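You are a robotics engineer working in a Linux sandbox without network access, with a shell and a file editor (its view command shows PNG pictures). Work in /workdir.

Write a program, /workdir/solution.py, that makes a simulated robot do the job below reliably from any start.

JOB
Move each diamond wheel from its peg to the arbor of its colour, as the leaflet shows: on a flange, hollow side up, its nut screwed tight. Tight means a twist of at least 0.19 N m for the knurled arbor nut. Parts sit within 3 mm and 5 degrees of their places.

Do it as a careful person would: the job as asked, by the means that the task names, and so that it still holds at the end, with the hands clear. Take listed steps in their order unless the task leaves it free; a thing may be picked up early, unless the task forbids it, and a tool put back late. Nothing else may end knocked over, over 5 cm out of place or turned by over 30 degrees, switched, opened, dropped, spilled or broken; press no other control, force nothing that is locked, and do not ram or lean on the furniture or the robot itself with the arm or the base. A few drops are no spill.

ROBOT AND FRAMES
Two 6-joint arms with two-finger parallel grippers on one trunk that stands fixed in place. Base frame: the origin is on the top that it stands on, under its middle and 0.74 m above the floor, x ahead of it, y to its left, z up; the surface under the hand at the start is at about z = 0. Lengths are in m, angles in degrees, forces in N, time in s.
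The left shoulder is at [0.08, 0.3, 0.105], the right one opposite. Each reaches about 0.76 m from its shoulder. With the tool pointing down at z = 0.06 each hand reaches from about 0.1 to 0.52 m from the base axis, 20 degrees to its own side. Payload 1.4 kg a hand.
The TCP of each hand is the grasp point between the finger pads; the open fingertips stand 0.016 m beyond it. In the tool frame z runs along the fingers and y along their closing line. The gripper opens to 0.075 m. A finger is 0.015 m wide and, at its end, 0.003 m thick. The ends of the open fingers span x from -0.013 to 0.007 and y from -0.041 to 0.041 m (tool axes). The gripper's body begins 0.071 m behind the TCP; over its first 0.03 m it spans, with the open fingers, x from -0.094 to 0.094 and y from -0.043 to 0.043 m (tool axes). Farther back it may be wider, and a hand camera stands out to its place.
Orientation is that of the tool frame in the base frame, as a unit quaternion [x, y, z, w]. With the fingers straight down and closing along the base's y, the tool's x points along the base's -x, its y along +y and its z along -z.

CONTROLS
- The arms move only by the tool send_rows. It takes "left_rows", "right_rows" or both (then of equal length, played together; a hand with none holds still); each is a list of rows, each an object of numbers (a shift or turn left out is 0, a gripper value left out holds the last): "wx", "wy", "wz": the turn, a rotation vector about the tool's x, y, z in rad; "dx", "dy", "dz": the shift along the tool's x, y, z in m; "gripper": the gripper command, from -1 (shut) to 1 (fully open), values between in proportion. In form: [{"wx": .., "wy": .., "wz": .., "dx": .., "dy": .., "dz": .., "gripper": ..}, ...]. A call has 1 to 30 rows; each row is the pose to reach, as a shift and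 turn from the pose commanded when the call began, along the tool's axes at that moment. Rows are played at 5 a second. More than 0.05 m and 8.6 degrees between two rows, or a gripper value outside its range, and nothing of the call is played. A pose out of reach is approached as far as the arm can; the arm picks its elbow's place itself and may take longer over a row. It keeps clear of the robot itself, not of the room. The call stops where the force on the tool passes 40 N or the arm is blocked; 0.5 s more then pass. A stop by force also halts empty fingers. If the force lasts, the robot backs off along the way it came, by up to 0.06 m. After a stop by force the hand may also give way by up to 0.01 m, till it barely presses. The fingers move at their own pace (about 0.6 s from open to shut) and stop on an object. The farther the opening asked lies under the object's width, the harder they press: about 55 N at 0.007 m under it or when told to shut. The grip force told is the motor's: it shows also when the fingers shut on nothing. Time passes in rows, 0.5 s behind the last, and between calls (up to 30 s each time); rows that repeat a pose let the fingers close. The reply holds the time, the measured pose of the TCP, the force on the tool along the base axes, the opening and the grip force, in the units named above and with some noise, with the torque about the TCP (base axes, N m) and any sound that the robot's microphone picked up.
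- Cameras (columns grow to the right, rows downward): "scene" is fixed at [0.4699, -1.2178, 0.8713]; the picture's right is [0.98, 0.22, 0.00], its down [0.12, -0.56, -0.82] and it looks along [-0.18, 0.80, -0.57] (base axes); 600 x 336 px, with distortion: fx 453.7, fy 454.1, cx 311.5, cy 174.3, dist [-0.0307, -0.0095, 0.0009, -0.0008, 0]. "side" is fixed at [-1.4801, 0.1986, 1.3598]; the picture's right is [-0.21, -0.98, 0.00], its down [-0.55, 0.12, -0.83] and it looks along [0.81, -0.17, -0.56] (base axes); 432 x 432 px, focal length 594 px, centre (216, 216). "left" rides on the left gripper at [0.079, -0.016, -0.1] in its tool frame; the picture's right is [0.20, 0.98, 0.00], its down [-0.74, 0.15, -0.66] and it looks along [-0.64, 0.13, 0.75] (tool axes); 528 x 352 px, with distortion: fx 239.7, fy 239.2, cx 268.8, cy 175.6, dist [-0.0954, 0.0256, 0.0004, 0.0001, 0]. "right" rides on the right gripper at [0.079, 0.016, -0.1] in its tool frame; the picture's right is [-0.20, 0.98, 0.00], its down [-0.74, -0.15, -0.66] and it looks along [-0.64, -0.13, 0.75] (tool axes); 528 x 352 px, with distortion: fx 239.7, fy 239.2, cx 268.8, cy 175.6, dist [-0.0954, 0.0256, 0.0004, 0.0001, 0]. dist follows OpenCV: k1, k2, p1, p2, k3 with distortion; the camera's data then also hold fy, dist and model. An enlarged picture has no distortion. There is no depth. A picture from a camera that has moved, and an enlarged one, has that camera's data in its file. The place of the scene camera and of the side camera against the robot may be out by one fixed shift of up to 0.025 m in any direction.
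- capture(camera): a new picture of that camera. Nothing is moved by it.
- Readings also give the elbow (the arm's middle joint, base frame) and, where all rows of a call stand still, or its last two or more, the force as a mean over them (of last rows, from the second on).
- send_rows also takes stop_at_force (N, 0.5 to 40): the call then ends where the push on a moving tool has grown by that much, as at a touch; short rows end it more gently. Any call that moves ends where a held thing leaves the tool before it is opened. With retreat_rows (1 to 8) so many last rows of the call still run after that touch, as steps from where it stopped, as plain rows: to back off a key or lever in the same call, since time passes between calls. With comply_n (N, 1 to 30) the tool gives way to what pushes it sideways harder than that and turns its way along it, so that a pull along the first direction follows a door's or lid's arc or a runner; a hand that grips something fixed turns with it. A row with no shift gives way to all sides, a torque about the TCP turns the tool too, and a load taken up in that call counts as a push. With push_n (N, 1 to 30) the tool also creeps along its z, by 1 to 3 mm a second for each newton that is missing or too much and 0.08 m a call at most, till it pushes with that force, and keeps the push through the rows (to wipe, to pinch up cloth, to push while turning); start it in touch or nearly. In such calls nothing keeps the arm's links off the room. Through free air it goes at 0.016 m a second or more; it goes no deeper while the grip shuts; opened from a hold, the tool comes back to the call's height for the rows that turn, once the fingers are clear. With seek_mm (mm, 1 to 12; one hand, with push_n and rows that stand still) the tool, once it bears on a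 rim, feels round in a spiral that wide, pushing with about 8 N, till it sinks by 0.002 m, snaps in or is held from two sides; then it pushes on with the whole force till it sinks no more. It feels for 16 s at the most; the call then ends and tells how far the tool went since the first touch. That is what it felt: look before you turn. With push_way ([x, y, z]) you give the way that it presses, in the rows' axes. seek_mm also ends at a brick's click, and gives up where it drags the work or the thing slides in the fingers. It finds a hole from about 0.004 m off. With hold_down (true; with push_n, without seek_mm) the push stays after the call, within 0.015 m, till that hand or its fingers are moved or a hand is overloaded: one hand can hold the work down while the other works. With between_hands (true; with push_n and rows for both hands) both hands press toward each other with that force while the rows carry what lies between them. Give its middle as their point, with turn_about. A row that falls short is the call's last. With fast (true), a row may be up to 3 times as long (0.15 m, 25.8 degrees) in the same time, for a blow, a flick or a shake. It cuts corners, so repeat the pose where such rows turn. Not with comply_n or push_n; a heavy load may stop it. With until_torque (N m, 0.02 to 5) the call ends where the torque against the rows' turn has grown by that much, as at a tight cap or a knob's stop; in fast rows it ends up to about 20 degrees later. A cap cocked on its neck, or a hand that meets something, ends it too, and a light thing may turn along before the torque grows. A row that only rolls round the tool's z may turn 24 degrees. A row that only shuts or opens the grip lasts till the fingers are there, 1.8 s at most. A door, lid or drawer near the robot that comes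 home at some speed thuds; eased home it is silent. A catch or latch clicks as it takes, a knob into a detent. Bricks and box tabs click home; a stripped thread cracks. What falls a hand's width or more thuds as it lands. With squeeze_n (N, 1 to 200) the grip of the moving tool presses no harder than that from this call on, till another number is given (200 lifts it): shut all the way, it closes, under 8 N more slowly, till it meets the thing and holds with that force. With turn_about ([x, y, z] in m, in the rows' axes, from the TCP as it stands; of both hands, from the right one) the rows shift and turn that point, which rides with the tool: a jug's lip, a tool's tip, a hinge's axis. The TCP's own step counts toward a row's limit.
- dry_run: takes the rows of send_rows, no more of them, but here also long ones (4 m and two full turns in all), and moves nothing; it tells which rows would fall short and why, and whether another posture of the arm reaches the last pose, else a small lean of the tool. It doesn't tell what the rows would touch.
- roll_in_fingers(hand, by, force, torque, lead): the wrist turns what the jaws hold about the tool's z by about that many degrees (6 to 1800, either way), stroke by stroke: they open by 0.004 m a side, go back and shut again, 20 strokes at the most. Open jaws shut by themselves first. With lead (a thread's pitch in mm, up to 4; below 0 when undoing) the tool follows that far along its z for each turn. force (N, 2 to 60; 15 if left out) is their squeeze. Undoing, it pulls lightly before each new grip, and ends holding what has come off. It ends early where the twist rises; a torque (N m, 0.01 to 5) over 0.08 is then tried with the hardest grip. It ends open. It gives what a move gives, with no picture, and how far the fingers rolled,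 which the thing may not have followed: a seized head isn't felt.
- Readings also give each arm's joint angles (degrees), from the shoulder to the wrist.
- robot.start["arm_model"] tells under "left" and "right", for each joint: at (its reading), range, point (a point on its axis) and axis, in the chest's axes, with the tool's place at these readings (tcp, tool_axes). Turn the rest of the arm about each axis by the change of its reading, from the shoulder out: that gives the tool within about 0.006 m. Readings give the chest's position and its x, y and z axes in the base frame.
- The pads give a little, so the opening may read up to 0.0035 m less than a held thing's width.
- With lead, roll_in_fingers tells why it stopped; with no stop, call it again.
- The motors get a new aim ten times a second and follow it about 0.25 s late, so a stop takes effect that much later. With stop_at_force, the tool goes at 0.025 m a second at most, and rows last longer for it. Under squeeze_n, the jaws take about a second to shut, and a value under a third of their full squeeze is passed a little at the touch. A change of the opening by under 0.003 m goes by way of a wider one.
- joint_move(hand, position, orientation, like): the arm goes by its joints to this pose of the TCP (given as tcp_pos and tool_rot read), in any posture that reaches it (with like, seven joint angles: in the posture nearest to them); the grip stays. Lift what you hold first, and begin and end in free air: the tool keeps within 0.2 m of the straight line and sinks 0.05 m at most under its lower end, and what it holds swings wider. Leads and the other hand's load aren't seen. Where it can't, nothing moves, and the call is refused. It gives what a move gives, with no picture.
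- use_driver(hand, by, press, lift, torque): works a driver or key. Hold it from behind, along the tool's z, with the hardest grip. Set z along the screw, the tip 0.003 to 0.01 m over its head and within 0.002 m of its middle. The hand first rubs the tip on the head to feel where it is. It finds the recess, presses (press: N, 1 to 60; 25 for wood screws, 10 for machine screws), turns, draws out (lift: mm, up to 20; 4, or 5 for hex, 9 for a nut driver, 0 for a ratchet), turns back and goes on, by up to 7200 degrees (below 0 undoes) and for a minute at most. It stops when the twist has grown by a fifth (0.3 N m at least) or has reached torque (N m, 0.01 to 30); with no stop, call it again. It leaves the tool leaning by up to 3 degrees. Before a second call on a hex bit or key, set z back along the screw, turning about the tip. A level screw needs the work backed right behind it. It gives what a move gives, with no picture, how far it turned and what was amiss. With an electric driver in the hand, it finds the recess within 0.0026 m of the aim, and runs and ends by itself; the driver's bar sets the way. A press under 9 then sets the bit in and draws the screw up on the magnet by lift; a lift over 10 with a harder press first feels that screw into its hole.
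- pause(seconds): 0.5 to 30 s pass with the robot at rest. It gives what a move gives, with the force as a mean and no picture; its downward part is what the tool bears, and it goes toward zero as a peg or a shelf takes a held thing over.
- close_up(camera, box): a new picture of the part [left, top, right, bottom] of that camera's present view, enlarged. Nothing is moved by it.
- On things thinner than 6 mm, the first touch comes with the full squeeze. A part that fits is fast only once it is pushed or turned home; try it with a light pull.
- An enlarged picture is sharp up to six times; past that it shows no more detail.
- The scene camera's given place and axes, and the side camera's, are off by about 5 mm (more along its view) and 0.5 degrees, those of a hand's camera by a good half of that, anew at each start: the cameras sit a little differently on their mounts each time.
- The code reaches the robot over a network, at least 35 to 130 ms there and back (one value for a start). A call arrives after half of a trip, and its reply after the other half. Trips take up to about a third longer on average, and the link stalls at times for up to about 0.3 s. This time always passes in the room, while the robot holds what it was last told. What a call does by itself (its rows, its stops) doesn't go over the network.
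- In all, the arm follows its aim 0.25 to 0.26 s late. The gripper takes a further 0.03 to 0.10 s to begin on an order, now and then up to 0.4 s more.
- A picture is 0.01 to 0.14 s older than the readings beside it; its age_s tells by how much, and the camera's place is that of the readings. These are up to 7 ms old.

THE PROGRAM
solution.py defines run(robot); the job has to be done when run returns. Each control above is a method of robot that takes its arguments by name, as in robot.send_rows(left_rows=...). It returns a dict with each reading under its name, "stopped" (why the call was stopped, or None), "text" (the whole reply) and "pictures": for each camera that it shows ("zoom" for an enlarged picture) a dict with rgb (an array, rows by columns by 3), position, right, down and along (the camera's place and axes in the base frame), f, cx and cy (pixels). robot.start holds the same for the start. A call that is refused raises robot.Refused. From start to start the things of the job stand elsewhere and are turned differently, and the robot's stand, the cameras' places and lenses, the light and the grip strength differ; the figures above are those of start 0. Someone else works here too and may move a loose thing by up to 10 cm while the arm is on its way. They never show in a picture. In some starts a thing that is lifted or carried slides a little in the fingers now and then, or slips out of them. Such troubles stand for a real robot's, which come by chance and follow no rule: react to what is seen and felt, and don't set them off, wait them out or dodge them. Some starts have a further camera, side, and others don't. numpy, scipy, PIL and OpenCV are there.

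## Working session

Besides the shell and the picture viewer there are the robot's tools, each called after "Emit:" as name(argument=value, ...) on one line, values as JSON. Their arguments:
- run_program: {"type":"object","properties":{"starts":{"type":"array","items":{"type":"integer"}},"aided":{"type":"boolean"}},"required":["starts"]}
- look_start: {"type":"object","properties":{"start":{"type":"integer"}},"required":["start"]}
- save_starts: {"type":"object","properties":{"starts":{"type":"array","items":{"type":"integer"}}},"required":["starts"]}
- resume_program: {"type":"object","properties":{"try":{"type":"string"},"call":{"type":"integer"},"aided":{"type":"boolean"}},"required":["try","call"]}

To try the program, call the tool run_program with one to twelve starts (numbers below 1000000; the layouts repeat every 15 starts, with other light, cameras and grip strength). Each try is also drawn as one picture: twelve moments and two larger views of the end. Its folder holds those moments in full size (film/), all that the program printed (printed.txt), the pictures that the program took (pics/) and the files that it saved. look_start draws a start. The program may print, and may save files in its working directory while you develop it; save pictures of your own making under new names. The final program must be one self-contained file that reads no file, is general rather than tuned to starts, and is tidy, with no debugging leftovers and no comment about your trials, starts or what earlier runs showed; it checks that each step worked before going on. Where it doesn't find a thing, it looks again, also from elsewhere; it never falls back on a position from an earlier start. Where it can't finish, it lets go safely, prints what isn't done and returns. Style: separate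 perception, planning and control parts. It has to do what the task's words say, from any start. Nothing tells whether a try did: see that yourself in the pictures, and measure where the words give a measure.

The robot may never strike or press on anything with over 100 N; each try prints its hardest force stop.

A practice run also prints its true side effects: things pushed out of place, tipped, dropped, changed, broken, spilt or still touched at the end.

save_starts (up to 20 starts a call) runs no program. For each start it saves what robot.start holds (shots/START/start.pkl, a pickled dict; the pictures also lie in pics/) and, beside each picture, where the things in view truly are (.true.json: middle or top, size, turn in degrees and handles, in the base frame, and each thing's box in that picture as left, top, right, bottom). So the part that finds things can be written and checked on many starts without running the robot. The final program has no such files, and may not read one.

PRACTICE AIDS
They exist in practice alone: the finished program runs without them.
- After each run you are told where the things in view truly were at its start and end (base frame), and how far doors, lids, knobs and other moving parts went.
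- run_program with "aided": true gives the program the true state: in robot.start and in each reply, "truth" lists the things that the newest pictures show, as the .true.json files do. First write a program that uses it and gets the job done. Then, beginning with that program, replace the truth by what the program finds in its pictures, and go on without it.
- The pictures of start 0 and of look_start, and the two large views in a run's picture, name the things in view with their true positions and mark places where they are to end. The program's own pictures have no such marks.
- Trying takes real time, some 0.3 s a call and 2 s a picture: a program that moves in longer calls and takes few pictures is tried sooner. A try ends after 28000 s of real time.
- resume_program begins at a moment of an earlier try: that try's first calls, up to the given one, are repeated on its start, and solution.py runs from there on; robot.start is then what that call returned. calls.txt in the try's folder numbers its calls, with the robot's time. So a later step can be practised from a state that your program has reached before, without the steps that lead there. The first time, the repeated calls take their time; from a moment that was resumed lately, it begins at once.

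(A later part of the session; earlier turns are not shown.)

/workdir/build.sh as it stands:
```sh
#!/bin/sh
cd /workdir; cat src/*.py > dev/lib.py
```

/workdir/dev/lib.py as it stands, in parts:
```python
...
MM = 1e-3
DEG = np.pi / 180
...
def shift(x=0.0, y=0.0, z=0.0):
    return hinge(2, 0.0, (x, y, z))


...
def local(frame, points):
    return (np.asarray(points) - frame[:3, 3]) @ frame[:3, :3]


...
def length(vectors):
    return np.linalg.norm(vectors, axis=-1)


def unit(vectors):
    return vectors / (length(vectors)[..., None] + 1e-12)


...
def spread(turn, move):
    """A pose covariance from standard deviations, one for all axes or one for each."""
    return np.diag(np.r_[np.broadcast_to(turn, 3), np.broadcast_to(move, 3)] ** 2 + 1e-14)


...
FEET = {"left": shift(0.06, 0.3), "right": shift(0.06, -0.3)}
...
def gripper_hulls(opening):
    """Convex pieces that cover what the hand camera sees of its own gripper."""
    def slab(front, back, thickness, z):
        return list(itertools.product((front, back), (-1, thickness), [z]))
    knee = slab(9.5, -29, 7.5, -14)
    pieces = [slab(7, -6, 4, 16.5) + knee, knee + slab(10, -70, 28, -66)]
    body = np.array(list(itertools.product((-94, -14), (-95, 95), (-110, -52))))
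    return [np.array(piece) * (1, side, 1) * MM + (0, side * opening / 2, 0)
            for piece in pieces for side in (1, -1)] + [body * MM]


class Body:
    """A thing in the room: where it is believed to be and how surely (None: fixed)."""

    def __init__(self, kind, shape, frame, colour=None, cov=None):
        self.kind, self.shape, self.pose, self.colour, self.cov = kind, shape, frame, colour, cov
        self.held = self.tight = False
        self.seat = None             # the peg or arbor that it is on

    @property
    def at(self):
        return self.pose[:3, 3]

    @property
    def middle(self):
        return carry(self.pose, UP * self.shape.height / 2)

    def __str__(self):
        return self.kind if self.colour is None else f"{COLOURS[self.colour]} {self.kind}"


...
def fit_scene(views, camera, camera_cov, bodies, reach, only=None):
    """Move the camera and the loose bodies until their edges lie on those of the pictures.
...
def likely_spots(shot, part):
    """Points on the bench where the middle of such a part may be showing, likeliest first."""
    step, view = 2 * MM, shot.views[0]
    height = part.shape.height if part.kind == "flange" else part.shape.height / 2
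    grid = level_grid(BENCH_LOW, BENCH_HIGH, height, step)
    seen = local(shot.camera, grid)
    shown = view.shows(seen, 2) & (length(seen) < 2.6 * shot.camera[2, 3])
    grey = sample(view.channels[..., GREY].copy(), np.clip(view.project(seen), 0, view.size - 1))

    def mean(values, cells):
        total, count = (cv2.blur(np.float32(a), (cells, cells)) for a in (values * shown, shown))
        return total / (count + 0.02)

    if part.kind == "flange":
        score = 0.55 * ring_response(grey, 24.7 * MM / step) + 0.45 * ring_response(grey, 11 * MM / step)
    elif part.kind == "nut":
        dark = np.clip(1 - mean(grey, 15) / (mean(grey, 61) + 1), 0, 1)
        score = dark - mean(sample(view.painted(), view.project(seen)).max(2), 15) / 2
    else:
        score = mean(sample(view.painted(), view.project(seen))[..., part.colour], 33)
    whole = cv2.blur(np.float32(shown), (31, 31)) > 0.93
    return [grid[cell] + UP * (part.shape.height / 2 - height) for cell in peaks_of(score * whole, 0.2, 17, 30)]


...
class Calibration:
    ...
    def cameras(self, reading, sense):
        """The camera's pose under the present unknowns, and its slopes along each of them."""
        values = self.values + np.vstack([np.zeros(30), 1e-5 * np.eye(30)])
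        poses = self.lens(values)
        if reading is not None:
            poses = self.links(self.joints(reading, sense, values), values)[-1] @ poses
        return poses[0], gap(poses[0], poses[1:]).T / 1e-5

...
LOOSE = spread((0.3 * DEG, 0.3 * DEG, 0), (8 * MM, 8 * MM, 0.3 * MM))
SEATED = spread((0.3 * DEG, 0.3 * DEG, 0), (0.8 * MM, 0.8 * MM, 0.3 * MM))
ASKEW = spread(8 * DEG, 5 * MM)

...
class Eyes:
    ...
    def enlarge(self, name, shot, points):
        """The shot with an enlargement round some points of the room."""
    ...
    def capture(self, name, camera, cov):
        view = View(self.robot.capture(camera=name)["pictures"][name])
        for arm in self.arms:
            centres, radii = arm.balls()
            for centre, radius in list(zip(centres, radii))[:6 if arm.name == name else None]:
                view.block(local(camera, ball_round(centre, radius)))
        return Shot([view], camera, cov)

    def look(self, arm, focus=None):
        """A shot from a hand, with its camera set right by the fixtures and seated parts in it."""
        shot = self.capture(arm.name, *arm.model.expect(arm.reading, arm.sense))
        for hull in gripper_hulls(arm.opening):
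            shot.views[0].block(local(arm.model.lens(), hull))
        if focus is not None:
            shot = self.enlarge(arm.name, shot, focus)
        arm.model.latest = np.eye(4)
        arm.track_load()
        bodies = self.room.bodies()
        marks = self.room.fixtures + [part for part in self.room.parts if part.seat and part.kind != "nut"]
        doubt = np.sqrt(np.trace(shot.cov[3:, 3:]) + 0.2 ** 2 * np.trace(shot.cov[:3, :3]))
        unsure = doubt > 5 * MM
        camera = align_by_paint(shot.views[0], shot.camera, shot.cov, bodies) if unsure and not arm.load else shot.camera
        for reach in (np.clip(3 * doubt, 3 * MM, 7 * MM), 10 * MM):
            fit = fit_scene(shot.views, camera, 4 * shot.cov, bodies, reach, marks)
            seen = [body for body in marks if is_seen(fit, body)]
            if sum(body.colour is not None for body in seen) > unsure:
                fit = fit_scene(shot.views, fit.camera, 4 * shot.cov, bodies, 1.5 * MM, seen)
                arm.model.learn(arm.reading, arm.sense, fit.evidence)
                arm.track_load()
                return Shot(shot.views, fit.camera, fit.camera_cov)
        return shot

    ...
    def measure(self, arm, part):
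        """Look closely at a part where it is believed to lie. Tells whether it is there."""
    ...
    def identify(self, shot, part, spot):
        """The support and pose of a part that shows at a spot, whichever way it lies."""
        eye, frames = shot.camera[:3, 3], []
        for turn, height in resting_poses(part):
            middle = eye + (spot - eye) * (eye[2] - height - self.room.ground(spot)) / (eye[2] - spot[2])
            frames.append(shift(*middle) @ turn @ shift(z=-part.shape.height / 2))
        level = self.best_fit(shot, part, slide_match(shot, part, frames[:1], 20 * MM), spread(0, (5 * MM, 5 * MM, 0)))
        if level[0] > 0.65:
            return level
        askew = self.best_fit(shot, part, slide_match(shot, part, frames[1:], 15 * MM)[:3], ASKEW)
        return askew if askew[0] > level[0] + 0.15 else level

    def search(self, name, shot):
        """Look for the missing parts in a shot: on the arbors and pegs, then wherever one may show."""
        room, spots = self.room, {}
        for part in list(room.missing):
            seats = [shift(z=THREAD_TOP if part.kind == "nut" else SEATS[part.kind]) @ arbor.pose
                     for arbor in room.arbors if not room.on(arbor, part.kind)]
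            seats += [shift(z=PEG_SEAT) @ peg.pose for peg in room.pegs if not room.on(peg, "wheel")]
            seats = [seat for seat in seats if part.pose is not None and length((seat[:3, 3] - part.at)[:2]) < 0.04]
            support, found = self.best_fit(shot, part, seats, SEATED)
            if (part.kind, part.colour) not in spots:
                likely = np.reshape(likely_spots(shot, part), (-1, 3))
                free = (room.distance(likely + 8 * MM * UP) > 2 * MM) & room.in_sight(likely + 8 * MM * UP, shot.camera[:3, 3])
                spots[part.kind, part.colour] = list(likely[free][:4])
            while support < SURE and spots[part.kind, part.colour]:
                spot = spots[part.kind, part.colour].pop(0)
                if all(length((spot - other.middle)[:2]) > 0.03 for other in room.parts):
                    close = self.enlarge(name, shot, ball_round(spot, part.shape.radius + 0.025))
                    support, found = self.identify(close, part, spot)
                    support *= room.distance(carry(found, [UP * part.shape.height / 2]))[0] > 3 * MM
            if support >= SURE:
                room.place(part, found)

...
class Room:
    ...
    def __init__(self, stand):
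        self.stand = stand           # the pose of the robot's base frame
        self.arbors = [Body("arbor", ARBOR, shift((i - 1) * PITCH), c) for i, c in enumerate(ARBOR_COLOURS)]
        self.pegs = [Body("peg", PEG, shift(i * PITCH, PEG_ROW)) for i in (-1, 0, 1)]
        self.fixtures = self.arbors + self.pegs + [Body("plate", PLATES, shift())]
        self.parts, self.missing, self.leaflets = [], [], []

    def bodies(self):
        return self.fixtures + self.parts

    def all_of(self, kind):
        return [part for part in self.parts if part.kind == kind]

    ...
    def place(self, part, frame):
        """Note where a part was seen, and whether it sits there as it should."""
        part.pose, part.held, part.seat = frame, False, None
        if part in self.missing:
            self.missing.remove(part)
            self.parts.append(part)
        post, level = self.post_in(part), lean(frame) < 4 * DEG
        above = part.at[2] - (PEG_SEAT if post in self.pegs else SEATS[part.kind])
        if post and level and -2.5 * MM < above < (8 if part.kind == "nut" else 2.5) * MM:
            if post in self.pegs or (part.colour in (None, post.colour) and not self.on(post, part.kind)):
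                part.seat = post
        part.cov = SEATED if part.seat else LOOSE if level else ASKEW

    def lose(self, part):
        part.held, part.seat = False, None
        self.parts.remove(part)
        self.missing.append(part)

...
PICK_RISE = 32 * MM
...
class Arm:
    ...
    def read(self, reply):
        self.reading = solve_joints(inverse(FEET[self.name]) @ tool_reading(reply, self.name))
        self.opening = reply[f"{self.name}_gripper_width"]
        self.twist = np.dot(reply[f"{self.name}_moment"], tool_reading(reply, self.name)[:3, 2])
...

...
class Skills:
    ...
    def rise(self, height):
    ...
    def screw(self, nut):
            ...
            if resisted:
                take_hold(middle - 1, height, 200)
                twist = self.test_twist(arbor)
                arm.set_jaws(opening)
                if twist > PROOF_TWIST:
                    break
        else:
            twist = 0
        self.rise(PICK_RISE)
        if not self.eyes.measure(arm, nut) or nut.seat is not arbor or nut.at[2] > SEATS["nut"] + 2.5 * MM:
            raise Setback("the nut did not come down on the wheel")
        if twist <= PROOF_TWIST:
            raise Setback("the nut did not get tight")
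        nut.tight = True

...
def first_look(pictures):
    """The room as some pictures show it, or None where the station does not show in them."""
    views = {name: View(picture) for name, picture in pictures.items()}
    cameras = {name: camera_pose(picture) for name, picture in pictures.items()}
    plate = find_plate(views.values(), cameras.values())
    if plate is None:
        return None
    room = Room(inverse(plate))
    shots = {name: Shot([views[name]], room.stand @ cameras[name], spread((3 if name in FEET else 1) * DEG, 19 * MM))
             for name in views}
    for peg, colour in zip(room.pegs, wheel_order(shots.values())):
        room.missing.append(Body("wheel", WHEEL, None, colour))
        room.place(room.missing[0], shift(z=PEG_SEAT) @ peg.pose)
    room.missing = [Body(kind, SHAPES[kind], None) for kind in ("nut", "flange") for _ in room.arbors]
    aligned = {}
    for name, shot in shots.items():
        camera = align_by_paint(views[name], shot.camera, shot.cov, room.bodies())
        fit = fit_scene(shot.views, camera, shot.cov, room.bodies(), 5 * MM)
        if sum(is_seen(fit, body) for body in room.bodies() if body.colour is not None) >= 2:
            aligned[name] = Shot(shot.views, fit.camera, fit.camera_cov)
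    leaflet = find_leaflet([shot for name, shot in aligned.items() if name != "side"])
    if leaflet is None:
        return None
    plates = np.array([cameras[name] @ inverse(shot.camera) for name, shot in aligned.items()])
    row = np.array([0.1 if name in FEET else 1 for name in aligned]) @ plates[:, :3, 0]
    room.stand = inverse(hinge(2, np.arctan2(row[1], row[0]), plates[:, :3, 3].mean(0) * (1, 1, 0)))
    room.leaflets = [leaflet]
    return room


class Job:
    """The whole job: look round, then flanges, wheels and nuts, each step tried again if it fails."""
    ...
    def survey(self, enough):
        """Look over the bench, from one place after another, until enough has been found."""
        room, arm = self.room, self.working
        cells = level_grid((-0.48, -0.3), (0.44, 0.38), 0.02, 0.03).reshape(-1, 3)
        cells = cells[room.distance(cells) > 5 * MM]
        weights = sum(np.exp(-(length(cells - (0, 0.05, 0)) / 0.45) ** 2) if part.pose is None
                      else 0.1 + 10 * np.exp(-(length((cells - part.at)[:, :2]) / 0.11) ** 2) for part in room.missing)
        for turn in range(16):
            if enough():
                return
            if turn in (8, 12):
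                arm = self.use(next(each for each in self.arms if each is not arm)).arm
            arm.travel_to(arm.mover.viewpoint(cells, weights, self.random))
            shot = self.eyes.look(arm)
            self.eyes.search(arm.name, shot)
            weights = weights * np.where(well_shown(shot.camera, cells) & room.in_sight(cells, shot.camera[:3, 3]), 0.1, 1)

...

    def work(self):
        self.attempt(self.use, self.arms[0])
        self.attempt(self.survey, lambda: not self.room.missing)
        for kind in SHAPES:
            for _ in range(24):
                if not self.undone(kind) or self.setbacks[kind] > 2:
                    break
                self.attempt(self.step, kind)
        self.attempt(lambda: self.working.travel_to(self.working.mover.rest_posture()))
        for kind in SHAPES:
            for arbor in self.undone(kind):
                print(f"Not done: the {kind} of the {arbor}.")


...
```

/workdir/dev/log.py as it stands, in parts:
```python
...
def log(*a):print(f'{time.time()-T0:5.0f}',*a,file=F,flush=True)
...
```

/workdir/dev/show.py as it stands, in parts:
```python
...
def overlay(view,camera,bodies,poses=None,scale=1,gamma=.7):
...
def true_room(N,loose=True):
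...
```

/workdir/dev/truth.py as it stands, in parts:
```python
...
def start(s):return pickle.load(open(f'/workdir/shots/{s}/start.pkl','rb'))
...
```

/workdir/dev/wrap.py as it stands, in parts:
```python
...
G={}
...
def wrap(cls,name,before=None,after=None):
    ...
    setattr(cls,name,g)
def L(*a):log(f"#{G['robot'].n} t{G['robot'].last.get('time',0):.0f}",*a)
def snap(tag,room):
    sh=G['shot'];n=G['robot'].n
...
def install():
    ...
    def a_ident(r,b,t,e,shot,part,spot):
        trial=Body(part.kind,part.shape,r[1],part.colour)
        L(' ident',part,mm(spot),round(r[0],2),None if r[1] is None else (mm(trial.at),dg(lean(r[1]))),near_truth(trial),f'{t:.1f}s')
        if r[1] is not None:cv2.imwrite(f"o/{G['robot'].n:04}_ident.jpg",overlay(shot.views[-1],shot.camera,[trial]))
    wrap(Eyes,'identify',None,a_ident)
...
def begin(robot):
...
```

View /workdir/v/a.png

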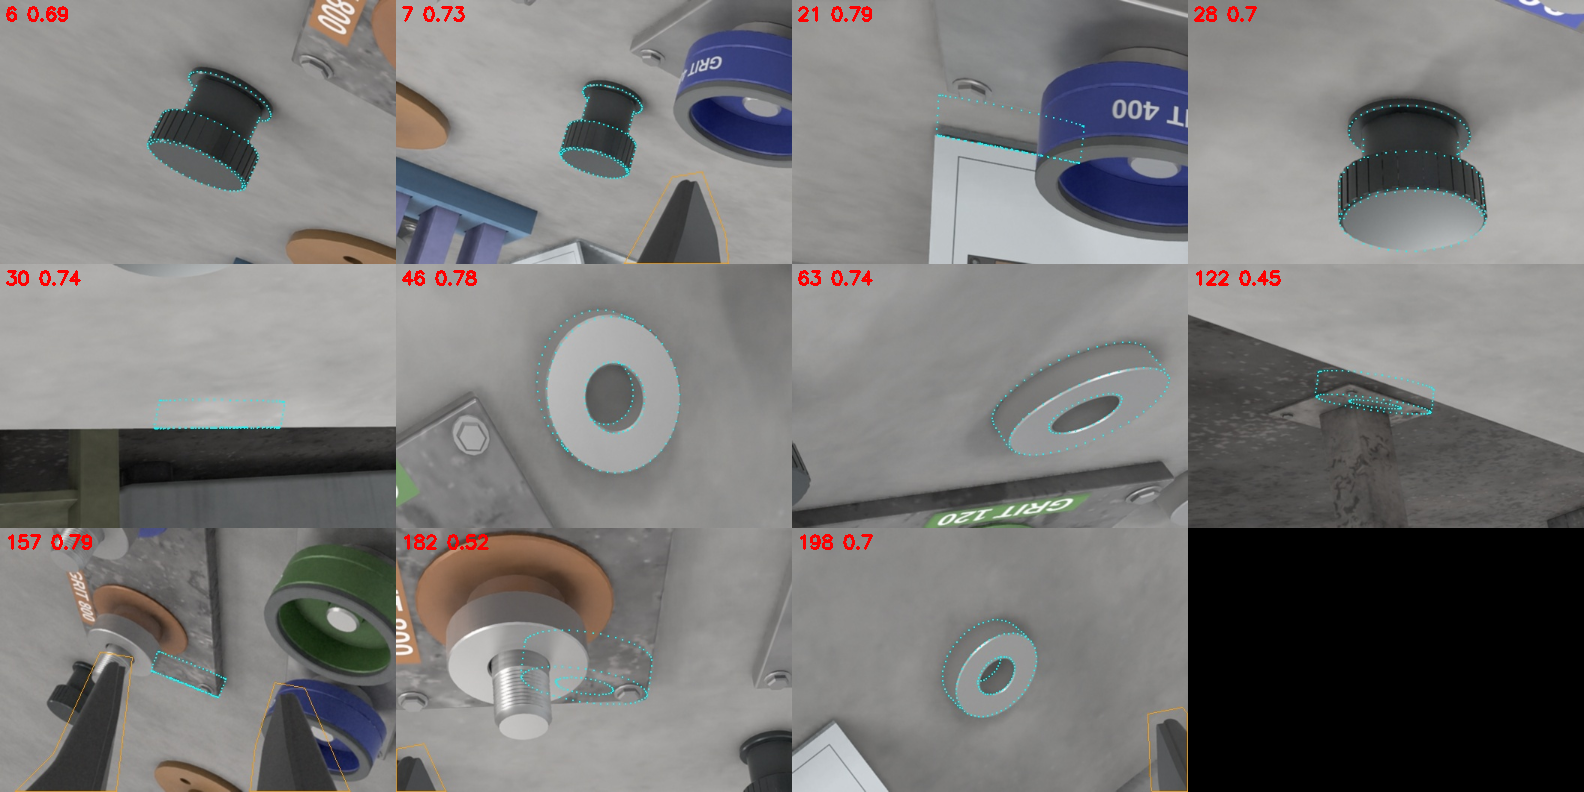

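View /workdir/v/b.png

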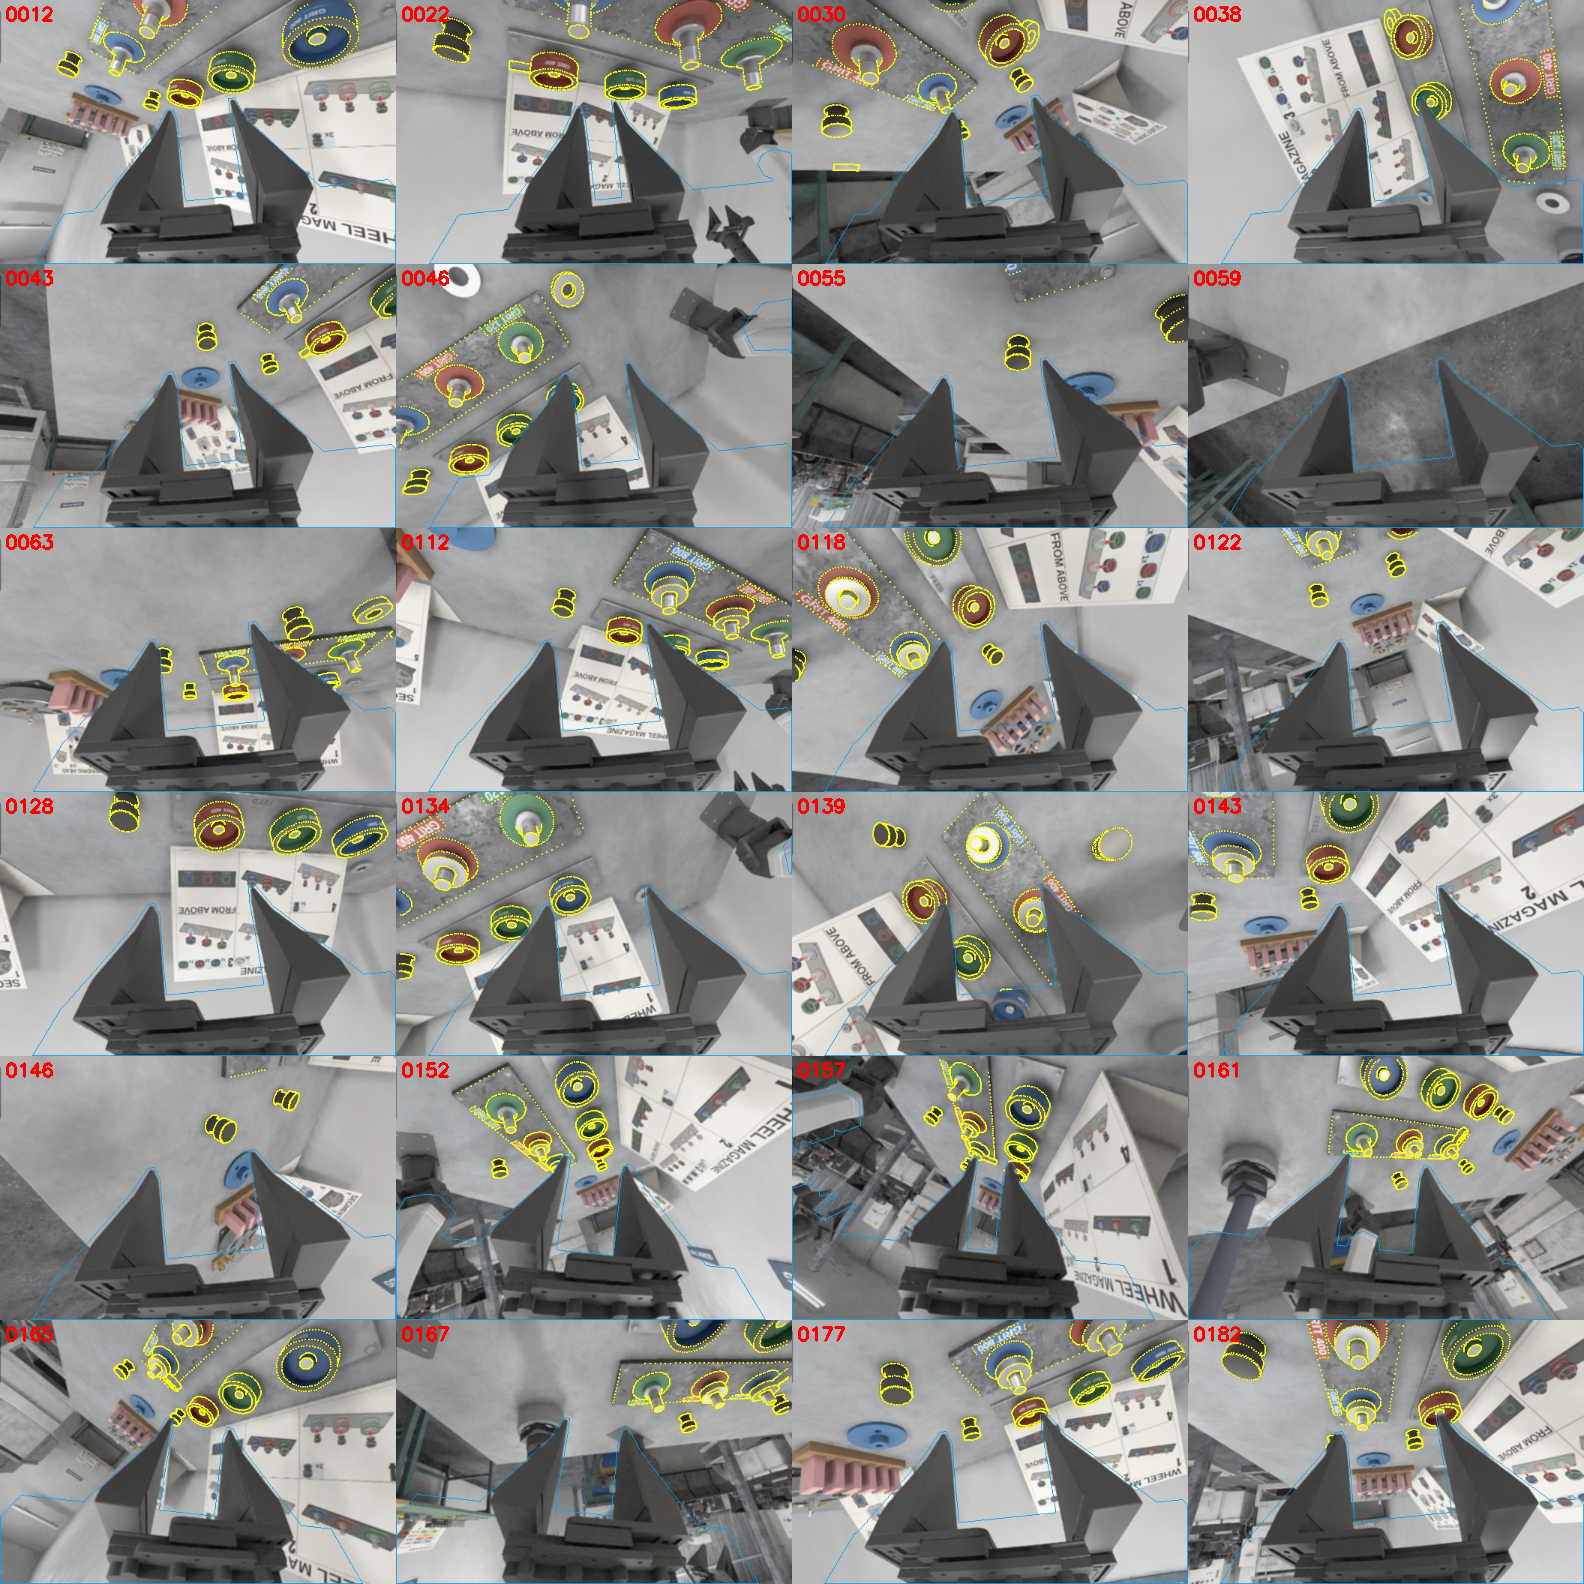

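```bash
cd /workdir && cat > dev/ed.py <<'EOF'
import glob,os
def rep(old,new,count=1):
    hits=[p for p in sorted(glob.glob('/workdir/src/*.py')) if old in open(p).read()]
    n=sum(open(p).read().count(old) for p in hits)
    assert n==count,(n,old)
    for p in hits:
        s=open(p).read();open(p,'w').write(s.replace(old,new))
def between(a,b,new):
    hits=[p for p in sorted(glob.glob('/workdir/src/*.py')) if a in open(p).read()];assert len(hits)==1,(hits,a)
    s=open(hits[0]).read();assert s.count(a)==1,a
    i=s.index(a);j=s.index(b,i+1) if b else len(s)
    open(hits[0],'w').write(s[:i]+new+s[j:])
import atexit;atexit.register(lambda:os.system('/workdir/build.sh'))
EOF
cd dev && python - <<'EOF'
from ed import *
between('    body = np.array(list(itertools.product((-94, -14)','class Body','''    body = [itertools.product((-94, -14), (-half, half), (-110, front)) for half, front in ((52, -52), (95, -75))]
    return [np.array(piece) * (1, side, 1) * MM + (0, side * opening / 2, 0)
            for piece in pieces for side in (1, -1)] + [np.array(list(box)) * MM for box in body]


''')
rep('    step, view = 2 * MM, shot.views[0]','    step, view = 2 * MM, shot.views[-1]')
rep('''        part.cov = SEATED if part.seat else LOOSE if level else ASKEW
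''','''        part.cov = (THREADED if part.kind == "nut" else SEATED) if part.seat else LOOSE if level else ASKEW
''')
rep('ASKEW = spread(8','THREADED = spread((DEG, DEG, 0), (0.5 * MM, 0.5 * MM, 3 * MM))\nASKEW = spread(8')
rep('''        self.rise(PICK_RISE)
        if not self.eyes.measure(arm, nut) or''','''        self.rise(PICK_RISE)
        self.room.place(nut, shift(z=height) @ arbor.pose)
        if not self.eyes.measure(arm, nut) or''')
rep('''        return askew if askew[0] > level[0] + 0.15 else level
''','''        if askew[0] < level[0] + 0.15 or (part.kind == "flange" and unit(local(askew[1], eye))[2] < 0.45):
            return level
        return askew
''')
rep('''    def search(self, name, shot):''','''    def overlook(self, name):
        """Look for the missing parts in enlarged quarters of a fixed camera's view of the bench."""
        room = self.room
        shot = self.capture(name, *room.cameras[name])
        for xs, ys in itertools.product(((-0.5, 0), (-0.05, 0.45)), ((-0.3, 0.05), (0, 0.38))):
            if room.missing:
                shot = self.enlarge(name, shot, list(itertools.product(xs, ys, (0, 0.05))))
                fit = fit_scene(shot.views, shot.camera, 4 * shot.cov, room.bodies(), 4 * MM, room.marks())
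                self.search(name, shot._replace(camera=fit.camera))

    def search(self, name, shot):''')
rep('''        bodies = self.room.bodies()
        marks = self.room.fixtures + [part for part in self.room.parts if part.seat and part.kind != "nut"]
''','''        bodies, marks = self.room.bodies(), self.room.marks()
''')
rep('''    def all_of(self, kind):''','''    def marks(self):
        """The things whose places are sure enough to find a camera by."""
        return self.fixtures + [part for part in self.parts if part.seat and part.kind != "nut"]

    def all_of(self, kind):''')
rep('''        self.parts, self.missing, self.leaflets = [], [], []
''','''        self.parts, self.missing, self.leaflets = [], [], []
        self.cameras = {}            # the fixed ones: pose and covariance
''')
rep('''    room.leaflets = [leaflet]
''','''    room.leaflets = [leaflet]
    room.cameras = {name: shot[1:] for name, shot in aligned.items() if name not in FEET}
''')
rep('''            if enough():
                return
            if turn in (8, 12):''','''            for name in room.cameras if turn % 4 == 2 and not enough() else ():
                self.eyes.overlook(name)
            if enough():
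                return
            if turn in (8, 12):''')
rep('''    def work(self):
''','''    def work(self):
        for name in self.room.cameras:
            self.eyes.overlook(name)
''')
EOF
cd .. && python - <<'EOF'
p='dev/wrap.py';s=open(p).read()
s=s.replace('''def L(*a):log(f"#{G['robot'].n} t{G['robot'].last.get('time',0):.0f}",*a)''','''def L(*a):
    G['t']=G['robot'].last.get('time',G.get('t',0));log(f"#{G['robot'].n} t{G['t']:.0f}",re.sub(' +',' ',' '.join(map(str,a)).replace('np.float64','').replace('array','')))''')
s=s.replace("overlay(shot.views[-1],shot.camera,[trial]))","overlay(shot.views[-1],shot.camera,[trial])[...,::-1])")
open(p,'w').write(s)
EOF
cat > solution.py <<'EOF'
import sys;sys.path.insert(0,'/workdir/dev')
from wrap import *
from show import true_room
def run(robot):
    robot=begin(robot);room=first_look(robot.start['pictures']);job=Job(robot,room);tr=true_room(G['N'])
    for name in room.cameras:
        job.eyes.overlook(name)
        print(name,[(p.kind[0],round(min(length(p.at-q.at) for q in tr.all_of(p.kind))*1e3)) for p in room.parts[3:]],robot.n,round(time.time()-T0))
        for p in room.parts[3:]:room.lose(p);p.pose=None
EOF
```

```text
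(no output)
```

Emit:
run_program(starts=[0,1,3,7,9,12])

```text
start 0: the program crashed; ended at 8 s after 9 calls; force stops 0; side effects: none; picture: runs/013_start0/film.png
truly, at the start (base frame, m): backing flange middle [0.295, 0.209, 0.007], turned 123.0 degrees; green diamond wheel middle [0.414, -0.088, 0.038], turned -45.0 degrees; backing flange middle [0.142, -0.189, 0.007], turned 21.0 degrees; red diamond wheel middle [0.506, -0.18, 0.038], turned -45.0 degrees; backing flange middle [0.117, -0.043, 0.007], turned 101.0 degrees; blue diamond wheel middle [0.322, 0.004, 0.038], turned -45.0 degrees; knurled arbor nut middle [0.454, -0.438, 0.022], turned -40.0 degrees; knurled arbor nut middle [0.231, -0.302, 0.022], turned 4.0 degrees; knurled arbor nut middle [0.591, -0.288, 0.022], turned 117.0 degrees; clamp disc middle [0.643, -0.481, 0.013], turned -5.0 degrees; wheel magazine leaflet middle [0.541, 0.04, 0.133], turned -46.0 degrees; grinding segment middle [0.695, -0.613, 0.049], turned 45.0 degrees; grinding segment middle [0.722, -0.586, 0.049], turned 45.0 degrees; grinding segment middle [0.75, -0.558, 0.049], turned 45.0 degrees
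truly, at the end (base frame, m): backing flange middle [0.295, 0.209, 0.007], turned 123.0 degrees; green diamond wheel middle [0.414, -0.088, 0.038], turned -45.0 degrees; backing flange middle [0.142, -0.189, 0.007], turned 21.0 degrees; red diamond wheel middle [0.506, -0.18, 0.038], turned -45.0 degrees; backing flange middle [0.117, -0.043, 0.007], turned 101.0 degrees; blue diamond wheel middle [0.322, 0.004, 0.038], turned -45.0 degrees; knurled arbor nut middle [0.454, -0.438, 0.022], turned -40.0 degrees; knurled arbor nut middle [0.231, -0.302, 0.022], turned 4.0 degrees; knurled arbor nut middle [0.591, -0.288, 0.022], turned 117.0 degrees; clamp disc middle [0.643, -0.481, 0.013], turned -5.0 degrees; wheel magazine leaflet middle [0.541, 0.04, 0.133], turned -46.0 degrees; grinding segment middle [0.695, -0.613, 0.049], turned 45.0 degrees; grinding segment middle [0.722, -0.586, 0.049], turned 45.0 degrees; grinding segment middle [0.75, -0.558, 0.049], turned 45.0 degrees
Traceback (most recent call last):
  File "solution.py", line 7, in run
    job.eyes.overlook(name)
    ~~~~~~~~~~~~~~~~~^^^^^^
  File "/workdir/dev/lib.py", line 892, in overlook
    self.search(name, shot._replace(camera=fit.camera))
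    ~~~~~~~~~~~^^^^^^^^^^^^^^^^^^^^^^^^^^^^^^^^^^^^^^^^
  File "/workdir/dev/wrap.py", line 26, in g
    if after:after(r,b,time.process_time()-t,*a,**k)
             ~~~~~^^^^^^^^^^^^^^^^^^^^^^^^^^^^^^^^^^
  File "/workdir/dev/wrap.py", line 58, in a_search
    def a_search(r,b,t,e,*a):L('SEARCH missing',[str(p) for p in e.room.missing],f'{t:.1f}s');snap('search',e.room)
                                                                                              ~~~~^^^^^^^^^^^^^^^^^
  File "/workdir/dev/wrap.py", line 32, in snap
    sh=G['shot'];n=G['robot'].n
       ~^^^^^^^^
KeyError: 'shot'

start 1: the program crashed; ended at 8 s after 9 calls; force stops 0; side effects: none; picture: runs/013_start1/film.png
truly, at the start (base frame, m): backing flange middle [0.102, 0.039, 0.007], turned -13.0 degrees; green diamond wheel middle [0.449, -0.053, 0.038], turned -45.0 degrees; backing flange middle [0.378, 0.241, 0.007], turned -52.0 degrees; red diamond wheel middle [0.541, -0.145, 0.038], turned -45.0 degrees; backing flange middle [0.195, 0.177, 0.007], turned -77.0 degrees; blue diamond wheel middle [0.357, 0.039, 0.038], turned -45.0 degrees; knurled arbor nut middle [0.509, -0.216, 0.022], turned 140.0 degrees; knurled arbor nut middle [0.622, -0.262, 0.022], turned 162.0 degrees; knurled arbor nut middle [0.318, -0.301, 0.022], turned 102.0 degrees; clamp disc middle [0.679, -0.445, 0.013], turned -5.0 degrees; wheel magazine leaflet middle [0.603, 0.018, 0.133], turned -47.0 degrees; grinding segment middle [0.73, -0.578, 0.049], turned 45.0 degrees; grinding segment middle [0.758, -0.55, 0.049], turned 45.0 degrees
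truly, at the end (base frame, m): backing flange middle [0.102, 0.039, 0.007], turned -13.0 degrees; green diamond wheel middle [0.449, -0.053, 0.038], turned -45.0 degrees; backing flange middle [0.378, 0.241, 0.007], turned -52.0 degrees; red diamond wheel middle [0.541, -0.145, 0.038], turned -45.0 degrees; backing flange middle [0.195, 0.177, 0.007], turned -77.0 degrees; blue diamond wheel middle [0.357, 0.039, 0.038], turned -45.0 degrees; knurled arbor nut middle [0.509, -0.216, 0.022], turned 140.0 degrees; knurled arbor nut middle [0.622, -0.262, 0.022], turned 162.0 degrees; knurled arbor nut middle [0.318, -0.301, 0.022], turned 102.0 degrees; clamp disc middle [0.679, -0.445, 0.013], turned -5.0 degrees; wheel magazine leaflet middle [0.603, 0.018, 0.133], turned -47.0 degrees; grinding segment middle [0.73, -0.578, 0.049], turned 45.0 degrees; grinding segment middle [0.758, -0.55, 0.049], turned 45.0 degrees
Traceback (most recent call last):
  File "solution.py", line 7, in run
    job.eyes.overlook(name)
    ~~~~~~~~~~~~~~~~~^^^^^^
  File "/workdir/dev/lib.py", line 892, in overlook
    self.search(name, shot._replace(camera=fit.camera))
    ~~~~~~~~~~~^^^^^^^^^^^^^^^^^^^^^^^^^^^^^^^^^^^^^^^^
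  File "/workdir/dev/wrap.py", line 26, in g
    if after:after(r,b,time.process_time()-t,*a,**k)
             ~~~~~^^^^^^^^^^^^^^^^^^^^^^^^^^^^^^^^^^
  File "/workdir/dev/wrap.py", line 58, in a_search
    def a_search(r,b,t,e,*a):L('SEARCH missing',[str(p) for p in e.room.missing],f'{t:.1f}s');snap('search',e.room)
                                                                                              ~~~~^^^^^^^^^^^^^^^^^
  File "/workdir/dev/wrap.py", line 32, in snap
    sh=G['shot'];n=G['robot'].n
       ~^^^^^^^^
KeyError: 'shot'

start 3: the program crashed; ended at 8 s after 8 calls; force stops 0; side effects: none; picture: runs/013_start3/film.png
truly, at the start (base frame, m): backing flange middle [0.338, 0.208, 0.007], turned 78.0 degrees; green diamond wheel middle [0.414, -0.088, 0.038], turned -45.0 degrees; backing flange middle [0.124, -0.013, 0.007], turned 104.0 degrees; red diamond wheel middle [0.506, -0.18, 0.038], turned -45.0 degrees; backing flange middle [0.251, 0.243, 0.007], turned -150.0 degrees; blue diamond wheel middle [0.322, 0.004, 0.038], turned -45.0 degrees; knurled arbor nut middle [0.202, -0.235, 0.022], turned 137.0 degrees; knurled arbor nut middle [0.623, -0.304, 0.022], turned 166.0 degrees; knurled arbor nut middle [0.3, -0.457, 0.022], turned -110.0 degrees; clamp disc middle [0.643, -0.481, 0.013], turned -5.0 degrees; wheel magazine leaflet middle [0.542, 0.023, 0.133], turned -47.0 degrees; grinding segment middle [0.722, -0.586, 0.049], turned 45.0 degrees; grinding segment middle [0.695, -0.613, 0.049], turned 45.0 degrees; grinding segment middle [0.75, -0.558, 0.049], turned 45.0 degrees
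truly, at the end (base frame, m): backing flange middle [0.338, 0.208, 0.007], turned 78.0 degrees; green diamond wheel middle [0.414, -0.088, 0.038], turned -45.0 degrees; backing flange middle [0.124, -0.013, 0.007], turned 104.0 degrees; red diamond wheel middle [0.506, -0.18, 0.038], turned -45.0 degrees; backing flange middle [0.251, 0.243, 0.007], turned -150.0 degrees; blue diamond wheel middle [0.322, 0.004, 0.038], turned -45.0 degrees; knurled arbor nut middle [0.202, -0.235, 0.022], turned 137.0 degrees; knurled arbor nut middle [0.623, -0.304, 0.022], turned 166.0 degrees; knurled arbor nut middle [0.3, -0.457, 0.022], turned -110.0 degrees; clamp disc middle [0.643, -0.481, 0.013], turned -5.0 degrees; wheel magazine leaflet middle [0.542, 0.023, 0.133], turned -47.0 degrees; grinding segment middle [0.722, -0.586, 0.049], turned 45.0 degrees; grinding segment middle [0.695, -0.613, 0.049], turned 45.0 degrees; grinding segment middle [0.75, -0.558, 0.049], turned 45.0 degrees
Traceback (most recent call last):
  File "solution.py", line 7, in run
    job.eyes.overlook(name)
    ~~~~~~~~~~~~~~~~~^^^^^^
  File "/workdir/dev/lib.py", line 892, in overlook
    self.search(name, shot._replace(camera=fit.camera))
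    ~~~~~~~~~~~^^^^^^^^^^^^^^^^^^^^^^^^^^^^^^^^^^^^^^^^
  File "/workdir/dev/wrap.py", line 26, in g
    if after:after(r,b,time.process_time()-t,*a,**k)
             ~~~~~^^^^^^^^^^^^^^^^^^^^^^^^^^^^^^^^^^
  File "/workdir/dev/wrap.py", line 58, in a_search
    def a_search(r,b,t,e,*a):L('SEARCH missing',[str(p) for p in e.room.missing],f'{t:.1f}s');snap('search',e.room)
                                                                                              ~~~~^^^^^^^^^^^^^^^^^
  File "/workdir/dev/wrap.py", line 32, in snap
    sh=G['shot'];n=G['robot'].n
       ~^^^^^^^^
KeyError: 'shot'

start 7: the program crashed; ended at 8 s after 9 calls; force stops 0; side effects: none; picture: runs/013_start7/film.png
truly, at the start (base frame, m): backing flange middle [0.148, 0.008, 0.007], turned -160.0 degrees; green diamond wheel middle [0.449, -0.053, 0.038], turned -45.0 degrees; backing flange middle [0.159, 0.125, 0.007], turned 158.0 degrees; red diamond wheel middle [0.541, -0.145, 0.038], turned -45.0 degrees; backing flange middle [0.308, 0.157, 0.007], turned -42.0 degrees; blue diamond wheel middle [0.357, 0.039, 0.038], turned -45.0 degrees; knurled arbor nut middle [0.73, -0.264, 0.022], turned -34.0 degrees; knurled arbor nut middle [0.351, -0.354, 0.022], turned 55.0 degrees; knurled arbor nut middle [0.586, -0.26, 0.022], turned 47.0 degrees; clamp disc middle [0.679, -0.445, 0.013], turned -5.0 degrees; wheel magazine leaflet middle [0.592, 0.075, 0.133], turned -45.0 degrees; grinding segment middle [0.73, -0.578, 0.049], turned 45.0 degrees; grinding segment middle [0.758, -0.55, 0.049], turned 45.0 degrees
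truly, at the end (base frame, m): backing flange middle [0.148, 0.008, 0.007], turned -160.0 degrees; green diamond wheel middle [0.449, -0.053, 0.038], turned -45.0 degrees; backing flange middle [0.159, 0.125, 0.007], turned 158.0 degrees; red diamond wheel middle [0.541, -0.145, 0.038], turned -45.0 degrees; backing flange middle [0.308, 0.157, 0.007], turned -42.0 degrees; blue diamond wheel middle [0.357, 0.039, 0.038], turned -45.0 degrees; knurled arbor nut middle [0.73, -0.264, 0.022], turned -34.0 degrees; knurled arbor nut middle [0.351, -0.354, 0.022], turned 55.0 degrees; knurled arbor nut middle [0.586, -0.26, 0.022], turned 47.0 degrees; clamp disc middle [0.679, -0.445, 0.013], turned -5.0 degrees; wheel magazine leaflet middle [0.592, 0.075, 0.133], turned -45.0 degrees; grinding segment middle [0.73, -0.578, 0.049], turned 45.0 degrees; grinding segment middle [0.758, -0.55, 0.049], turned 45.0 degrees
Traceback (most recent call last):
  File "solution.py", line 7, in run
    job.eyes.overlook(name)
    ~~~~~~~~~~~~~~~~~^^^^^^
  File "/workdir/dev/lib.py", line 892, in overlook
    self.search(name, shot._replace(camera=fit.camera))
    ~~~~~~~~~~~^^^^^^^^^^^^^^^^^^^^^^^^^^^^^^^^^^^^^^^^
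  File "/workdir/dev/wrap.py", line 26, in g
    if after:after(r,b,time.process_time()-t,*a,**k)
             ~~~~~^^^^^^^^^^^^^^^^^^^^^^^^^^^^^^^^^^
  File "/workdir/dev/wrap.py", line 58, in a_search
    def a_search(r,b,t,e,*a):L('SEARCH missing',[str(p) for p in e.room.missing],f'{t:.1f}s');snap('search',e.room)
                                                                                              ~~~~^^^^^^^^^^^^^^^^^
  File "/workdir/dev/wrap.py", line 32, in snap
    sh=G['shot'];n=G['robot'].n
       ~^^^^^^^^
KeyError: 'shot'

start 9: the program crashed; ended at 8 s after 9 calls; force stops 0; side effects: none; picture: runs/013_start9/film.png
truly, at the start (base frame, m): backing flange middle [0.087, 0.545, 0.007], turned -145.0 degrees; green diamond wheel middle [0.38, 0.295, 0.038], turned -90.0 degrees; backing flange middle [0.315, 0.284, 0.007], turned -12.0 degrees; red diamond wheel middle [0.38, 0.165, 0.038], turned -90.0 degrees; backing flange middle [0.185, 0.557, 0.007], turned 33.0 degrees; blue diamond wheel middle [0.38, 0.425, 0.038], turned -90.0 degrees; knurled arbor nut middle [0.489, -0.043, 0.022], turned 13.0 degrees; knurled arbor nut middle [0.097, 0.091, 0.022], turned 101.0 degrees; knurled arbor nut middle [0.154, 0.19, 0.022], turned 159.0 degrees; grinding segment middle [0.402, -0.275, 0.049], turned 0.0 degrees; grinding segment middle [0.363, -0.275, 0.049], turned 0.0 degrees; grinding segment middle [0.324, -0.275, 0.049], turned 0.0 degrees; grinding segment middle [0.285, -0.275, 0.049], turned 0.0 degrees; segment holder middle [0.305, -0.275, 0.011], turned -90.0 degrees; wheel magazine leaflet middle [0.548, 0.345, 0.133], turned -91.0 degrees; grinding segment middle [0.246, -0.275, 0.049], turned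 0.0 degrees
truly, at the end (base frame, m): backing flange middle [0.087, 0.545, 0.007], turned -145.0 degrees; green diamond wheel middle [0.38, 0.295, 0.038], turned -90.0 degrees; backing flange middle [0.315, 0.284, 0.007], turned -12.0 degrees; red diamond wheel middle [0.38, 0.165, 0.038], turned -90.0 degrees; backing flange middle [0.185, 0.557, 0.007], turned 33.0 degrees; blue diamond wheel middle [0.38, 0.425, 0.038], turned -90.0 degrees; knurled arbor nut middle [0.489, -0.043, 0.022], turned 13.0 degrees; knurled arbor nut middle [0.097, 0.091, 0.022], turned 101.0 degrees; knurled arbor nut middle [0.154, 0.19, 0.022], turned 159.0 degrees; grinding segment middle [0.402, -0.275, 0.049], turned 0.0 degrees; grinding segment middle [0.363, -0.275, 0.049], turned 0.0 degrees; grinding segment middle [0.324, -0.275, 0.049], turned 0.0 degrees; grinding segment middle [0.285, -0.275, 0.049], turned 0.0 degrees; segment holder middle [0.305, -0.275, 0.011], turned -90.0 degrees; wheel magazine leaflet middle [0.548, 0.345, 0.133], turned -91.0 degrees; grinding segment middle [0.246, -0.275, 0.049], turned 0.0 degrees
Traceback (most recent call last):
  File "solution.py", line 7, in run
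    job.eyes.overlook(name)
    ~~~~~~~~~~~~~~~~~^^^^^^
  File "/workdir/dev/lib.py", line 892, in overlook
    self.search(name, shot._replace(camera=fit.camera))
    ~~~~~~~~~~~^^^^^^^^^^^^^^^^^^^^^^^^^^^^^^^^^^^^^^^^
  File "/workdir/dev/wrap.py", line 26, in g
    if after:after(r,b,time.process_time()-t,*a,**k)
             ~~~~~^^^^^^^^^^^^^^^^^^^^^^^^^^^^^^^^^^
  File "/workdir/dev/wrap.py", line 58, in a_search
    def a_search(r,b,t,e,*a):L('SEARCH missing',[str(p) for p in e.room.missing],f'{t:.1f}s');snap('search',e.room)
                                                                                              ~~~~^^^^^^^^^^^^^^^^^
  File "/workdir/dev/wrap.py", line 32, in snap
    sh=G['shot'];n=G['robot'].n
       ~^^^^^^^^
KeyError: 'shot'

start 12: the program crashed; ended at 10 s after 10 calls; force stops 0; side effects: none; picture: runs/013_start12/film.png
truly, at the start (base frame, m): backing flange middle [0.27, 0.549, 0.007], turned -88.0 degrees; green diamond wheel middle [0.38, 0.295, 0.038], turned -90.0 degrees; backing flange middle [0.015, 0.467, 0.007], turned -52.0 degrees; red diamond wheel middle [0.38, 0.165, 0.038], turned -90.0 degrees; backing flange middle [0.517, 0.588, 0.007], turned 21.0 degrees; blue diamond wheel middle [0.38, 0.425, 0.038], turned -90.0 degrees; knurled arbor nut middle [0.322, 0.08, 0.022], turned 55.0 degrees; knurled arbor nut middle [0.482, 0.004, 0.022], turned -36.0 degrees; knurled arbor nut middle [0.308, 0.322, 0.022], turned 89.0 degrees; grinding segment middle [0.402, -0.275, 0.049], turned 0.0 degrees; grinding segment middle [0.363, -0.275, 0.049], turned 0.0 degrees; grinding segment middle [0.324, -0.275, 0.049], turned 0.0 degrees; grinding segment middle [0.285, -0.275, 0.049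], turned 0.0 degrees; wheel magazine leaflet middle [0.548, 0.311, 0.133], turned -93.0 degrees; segment holder middle [0.305, -0.275, 0.011], turned -90.0 degrees; grinding segment middle [0.246, -0.275, 0.049], turned 0.0 degrees
truly, at the end (base frame, m): backing flange middle [0.27, 0.549, 0.007], turned -88.0 degrees; green diamond wheel middle [0.38, 0.295, 0.038], turned -90.0 degrees; backing flange middle [0.015, 0.467, 0.007], turned -52.0 degrees; red diamond wheel middle [0.38, 0.165, 0.038], turned -90.0 degrees; backing flange middle [0.517, 0.588, 0.007], turned 21.0 degrees; blue diamond wheel middle [0.38, 0.425, 0.038], turned -90.0 degrees; knurled arbor nut middle [0.322, 0.08, 0.022], turned 55.0 degrees; knurled arbor nut middle [0.482, 0.004, 0.022], turned -36.0 degrees; knurled arbor nut middle [0.308, 0.322, 0.022], turned 89.0 degrees; grinding segment middle [0.402, -0.275, 0.049], turned 0.0 degrees; grinding segment middle [0.363, -0.275, 0.049], turned 0.0 degrees; grinding segment middle [0.324, -0.275, 0.049], turned 0.0 degrees; grinding segment middle [0.285, -0.275, 0.049], turned 0.0 degrees; wheel magazine leaflet middle [0.548, 0.311, 0.133], turned -93.0 degrees; segment holder middle [0.305, -0.275, 0.011], turned -90.0 degrees; grinding segment middle [0.246, -0.275, 0.049], turned 0.0 degrees
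Traceback (most recent call last):
  File "solution.py", line 7, in run
    job.eyes.overlook(name)
    ~~~~~~~~~~~~~~~~~^^^^^^
  File "/workdir/dev/lib.py", line 892, in overlook
    self.search(name, shot._replace(camera=fit.camera))
    ~~~~~~~~~~~^^^^^^^^^^^^^^^^^^^^^^^^^^^^^^^^^^^^^^^^
  File "/workdir/dev/wrap.py", line 26, in g
    if after:after(r,b,time.process_time()-t,*a,**k)
             ~~~~~^^^^^^^^^^^^^^^^^^^^^^^^^^^^^^^^^^
  File "/workdir/dev/wrap.py", line 58, in a_search
    def a_search(r,b,t,e,*a):L('SEARCH missing',[str(p) for p in e.room.missing],f'{t:.1f}s');snap('search',e.room)
                                                                                              ~~~~^^^^^^^^^^^^^^^^^
  File "/workdir/dev/wrap.py", line 32, in snap
    sh=G['shot'];n=G['robot'].n
       ~^^^^^^^^
KeyError: 'shot'
```

```bash
cd /workdir/runs; ls -ld --time-style=full-iso 013*/log.txt
```

```text
-rw-r--r-- 1 agent agent 643 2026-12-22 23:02:58.286812609 +0000 013_start0/log.txt
-rw-r--r-- 1 agent agent 638 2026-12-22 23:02:48.202583088 +0000 013_start1/log.txt
-rw-r--r-- 1 agent agent 741 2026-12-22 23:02:57.598582666 +0000 013_start12/log.txt
-rw-r--r-- 1 agent agent 549 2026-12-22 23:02:55.422582764 +0000 013_start3/log.txt
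-rw-r--r-- 1 agent agent 645 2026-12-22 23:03:03.552385131 +0000 013_start7/log.txt
-rw-r--r-- 1 agent agent 632 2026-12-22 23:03:08.302670536 +0000 013_start9/log.txt
```

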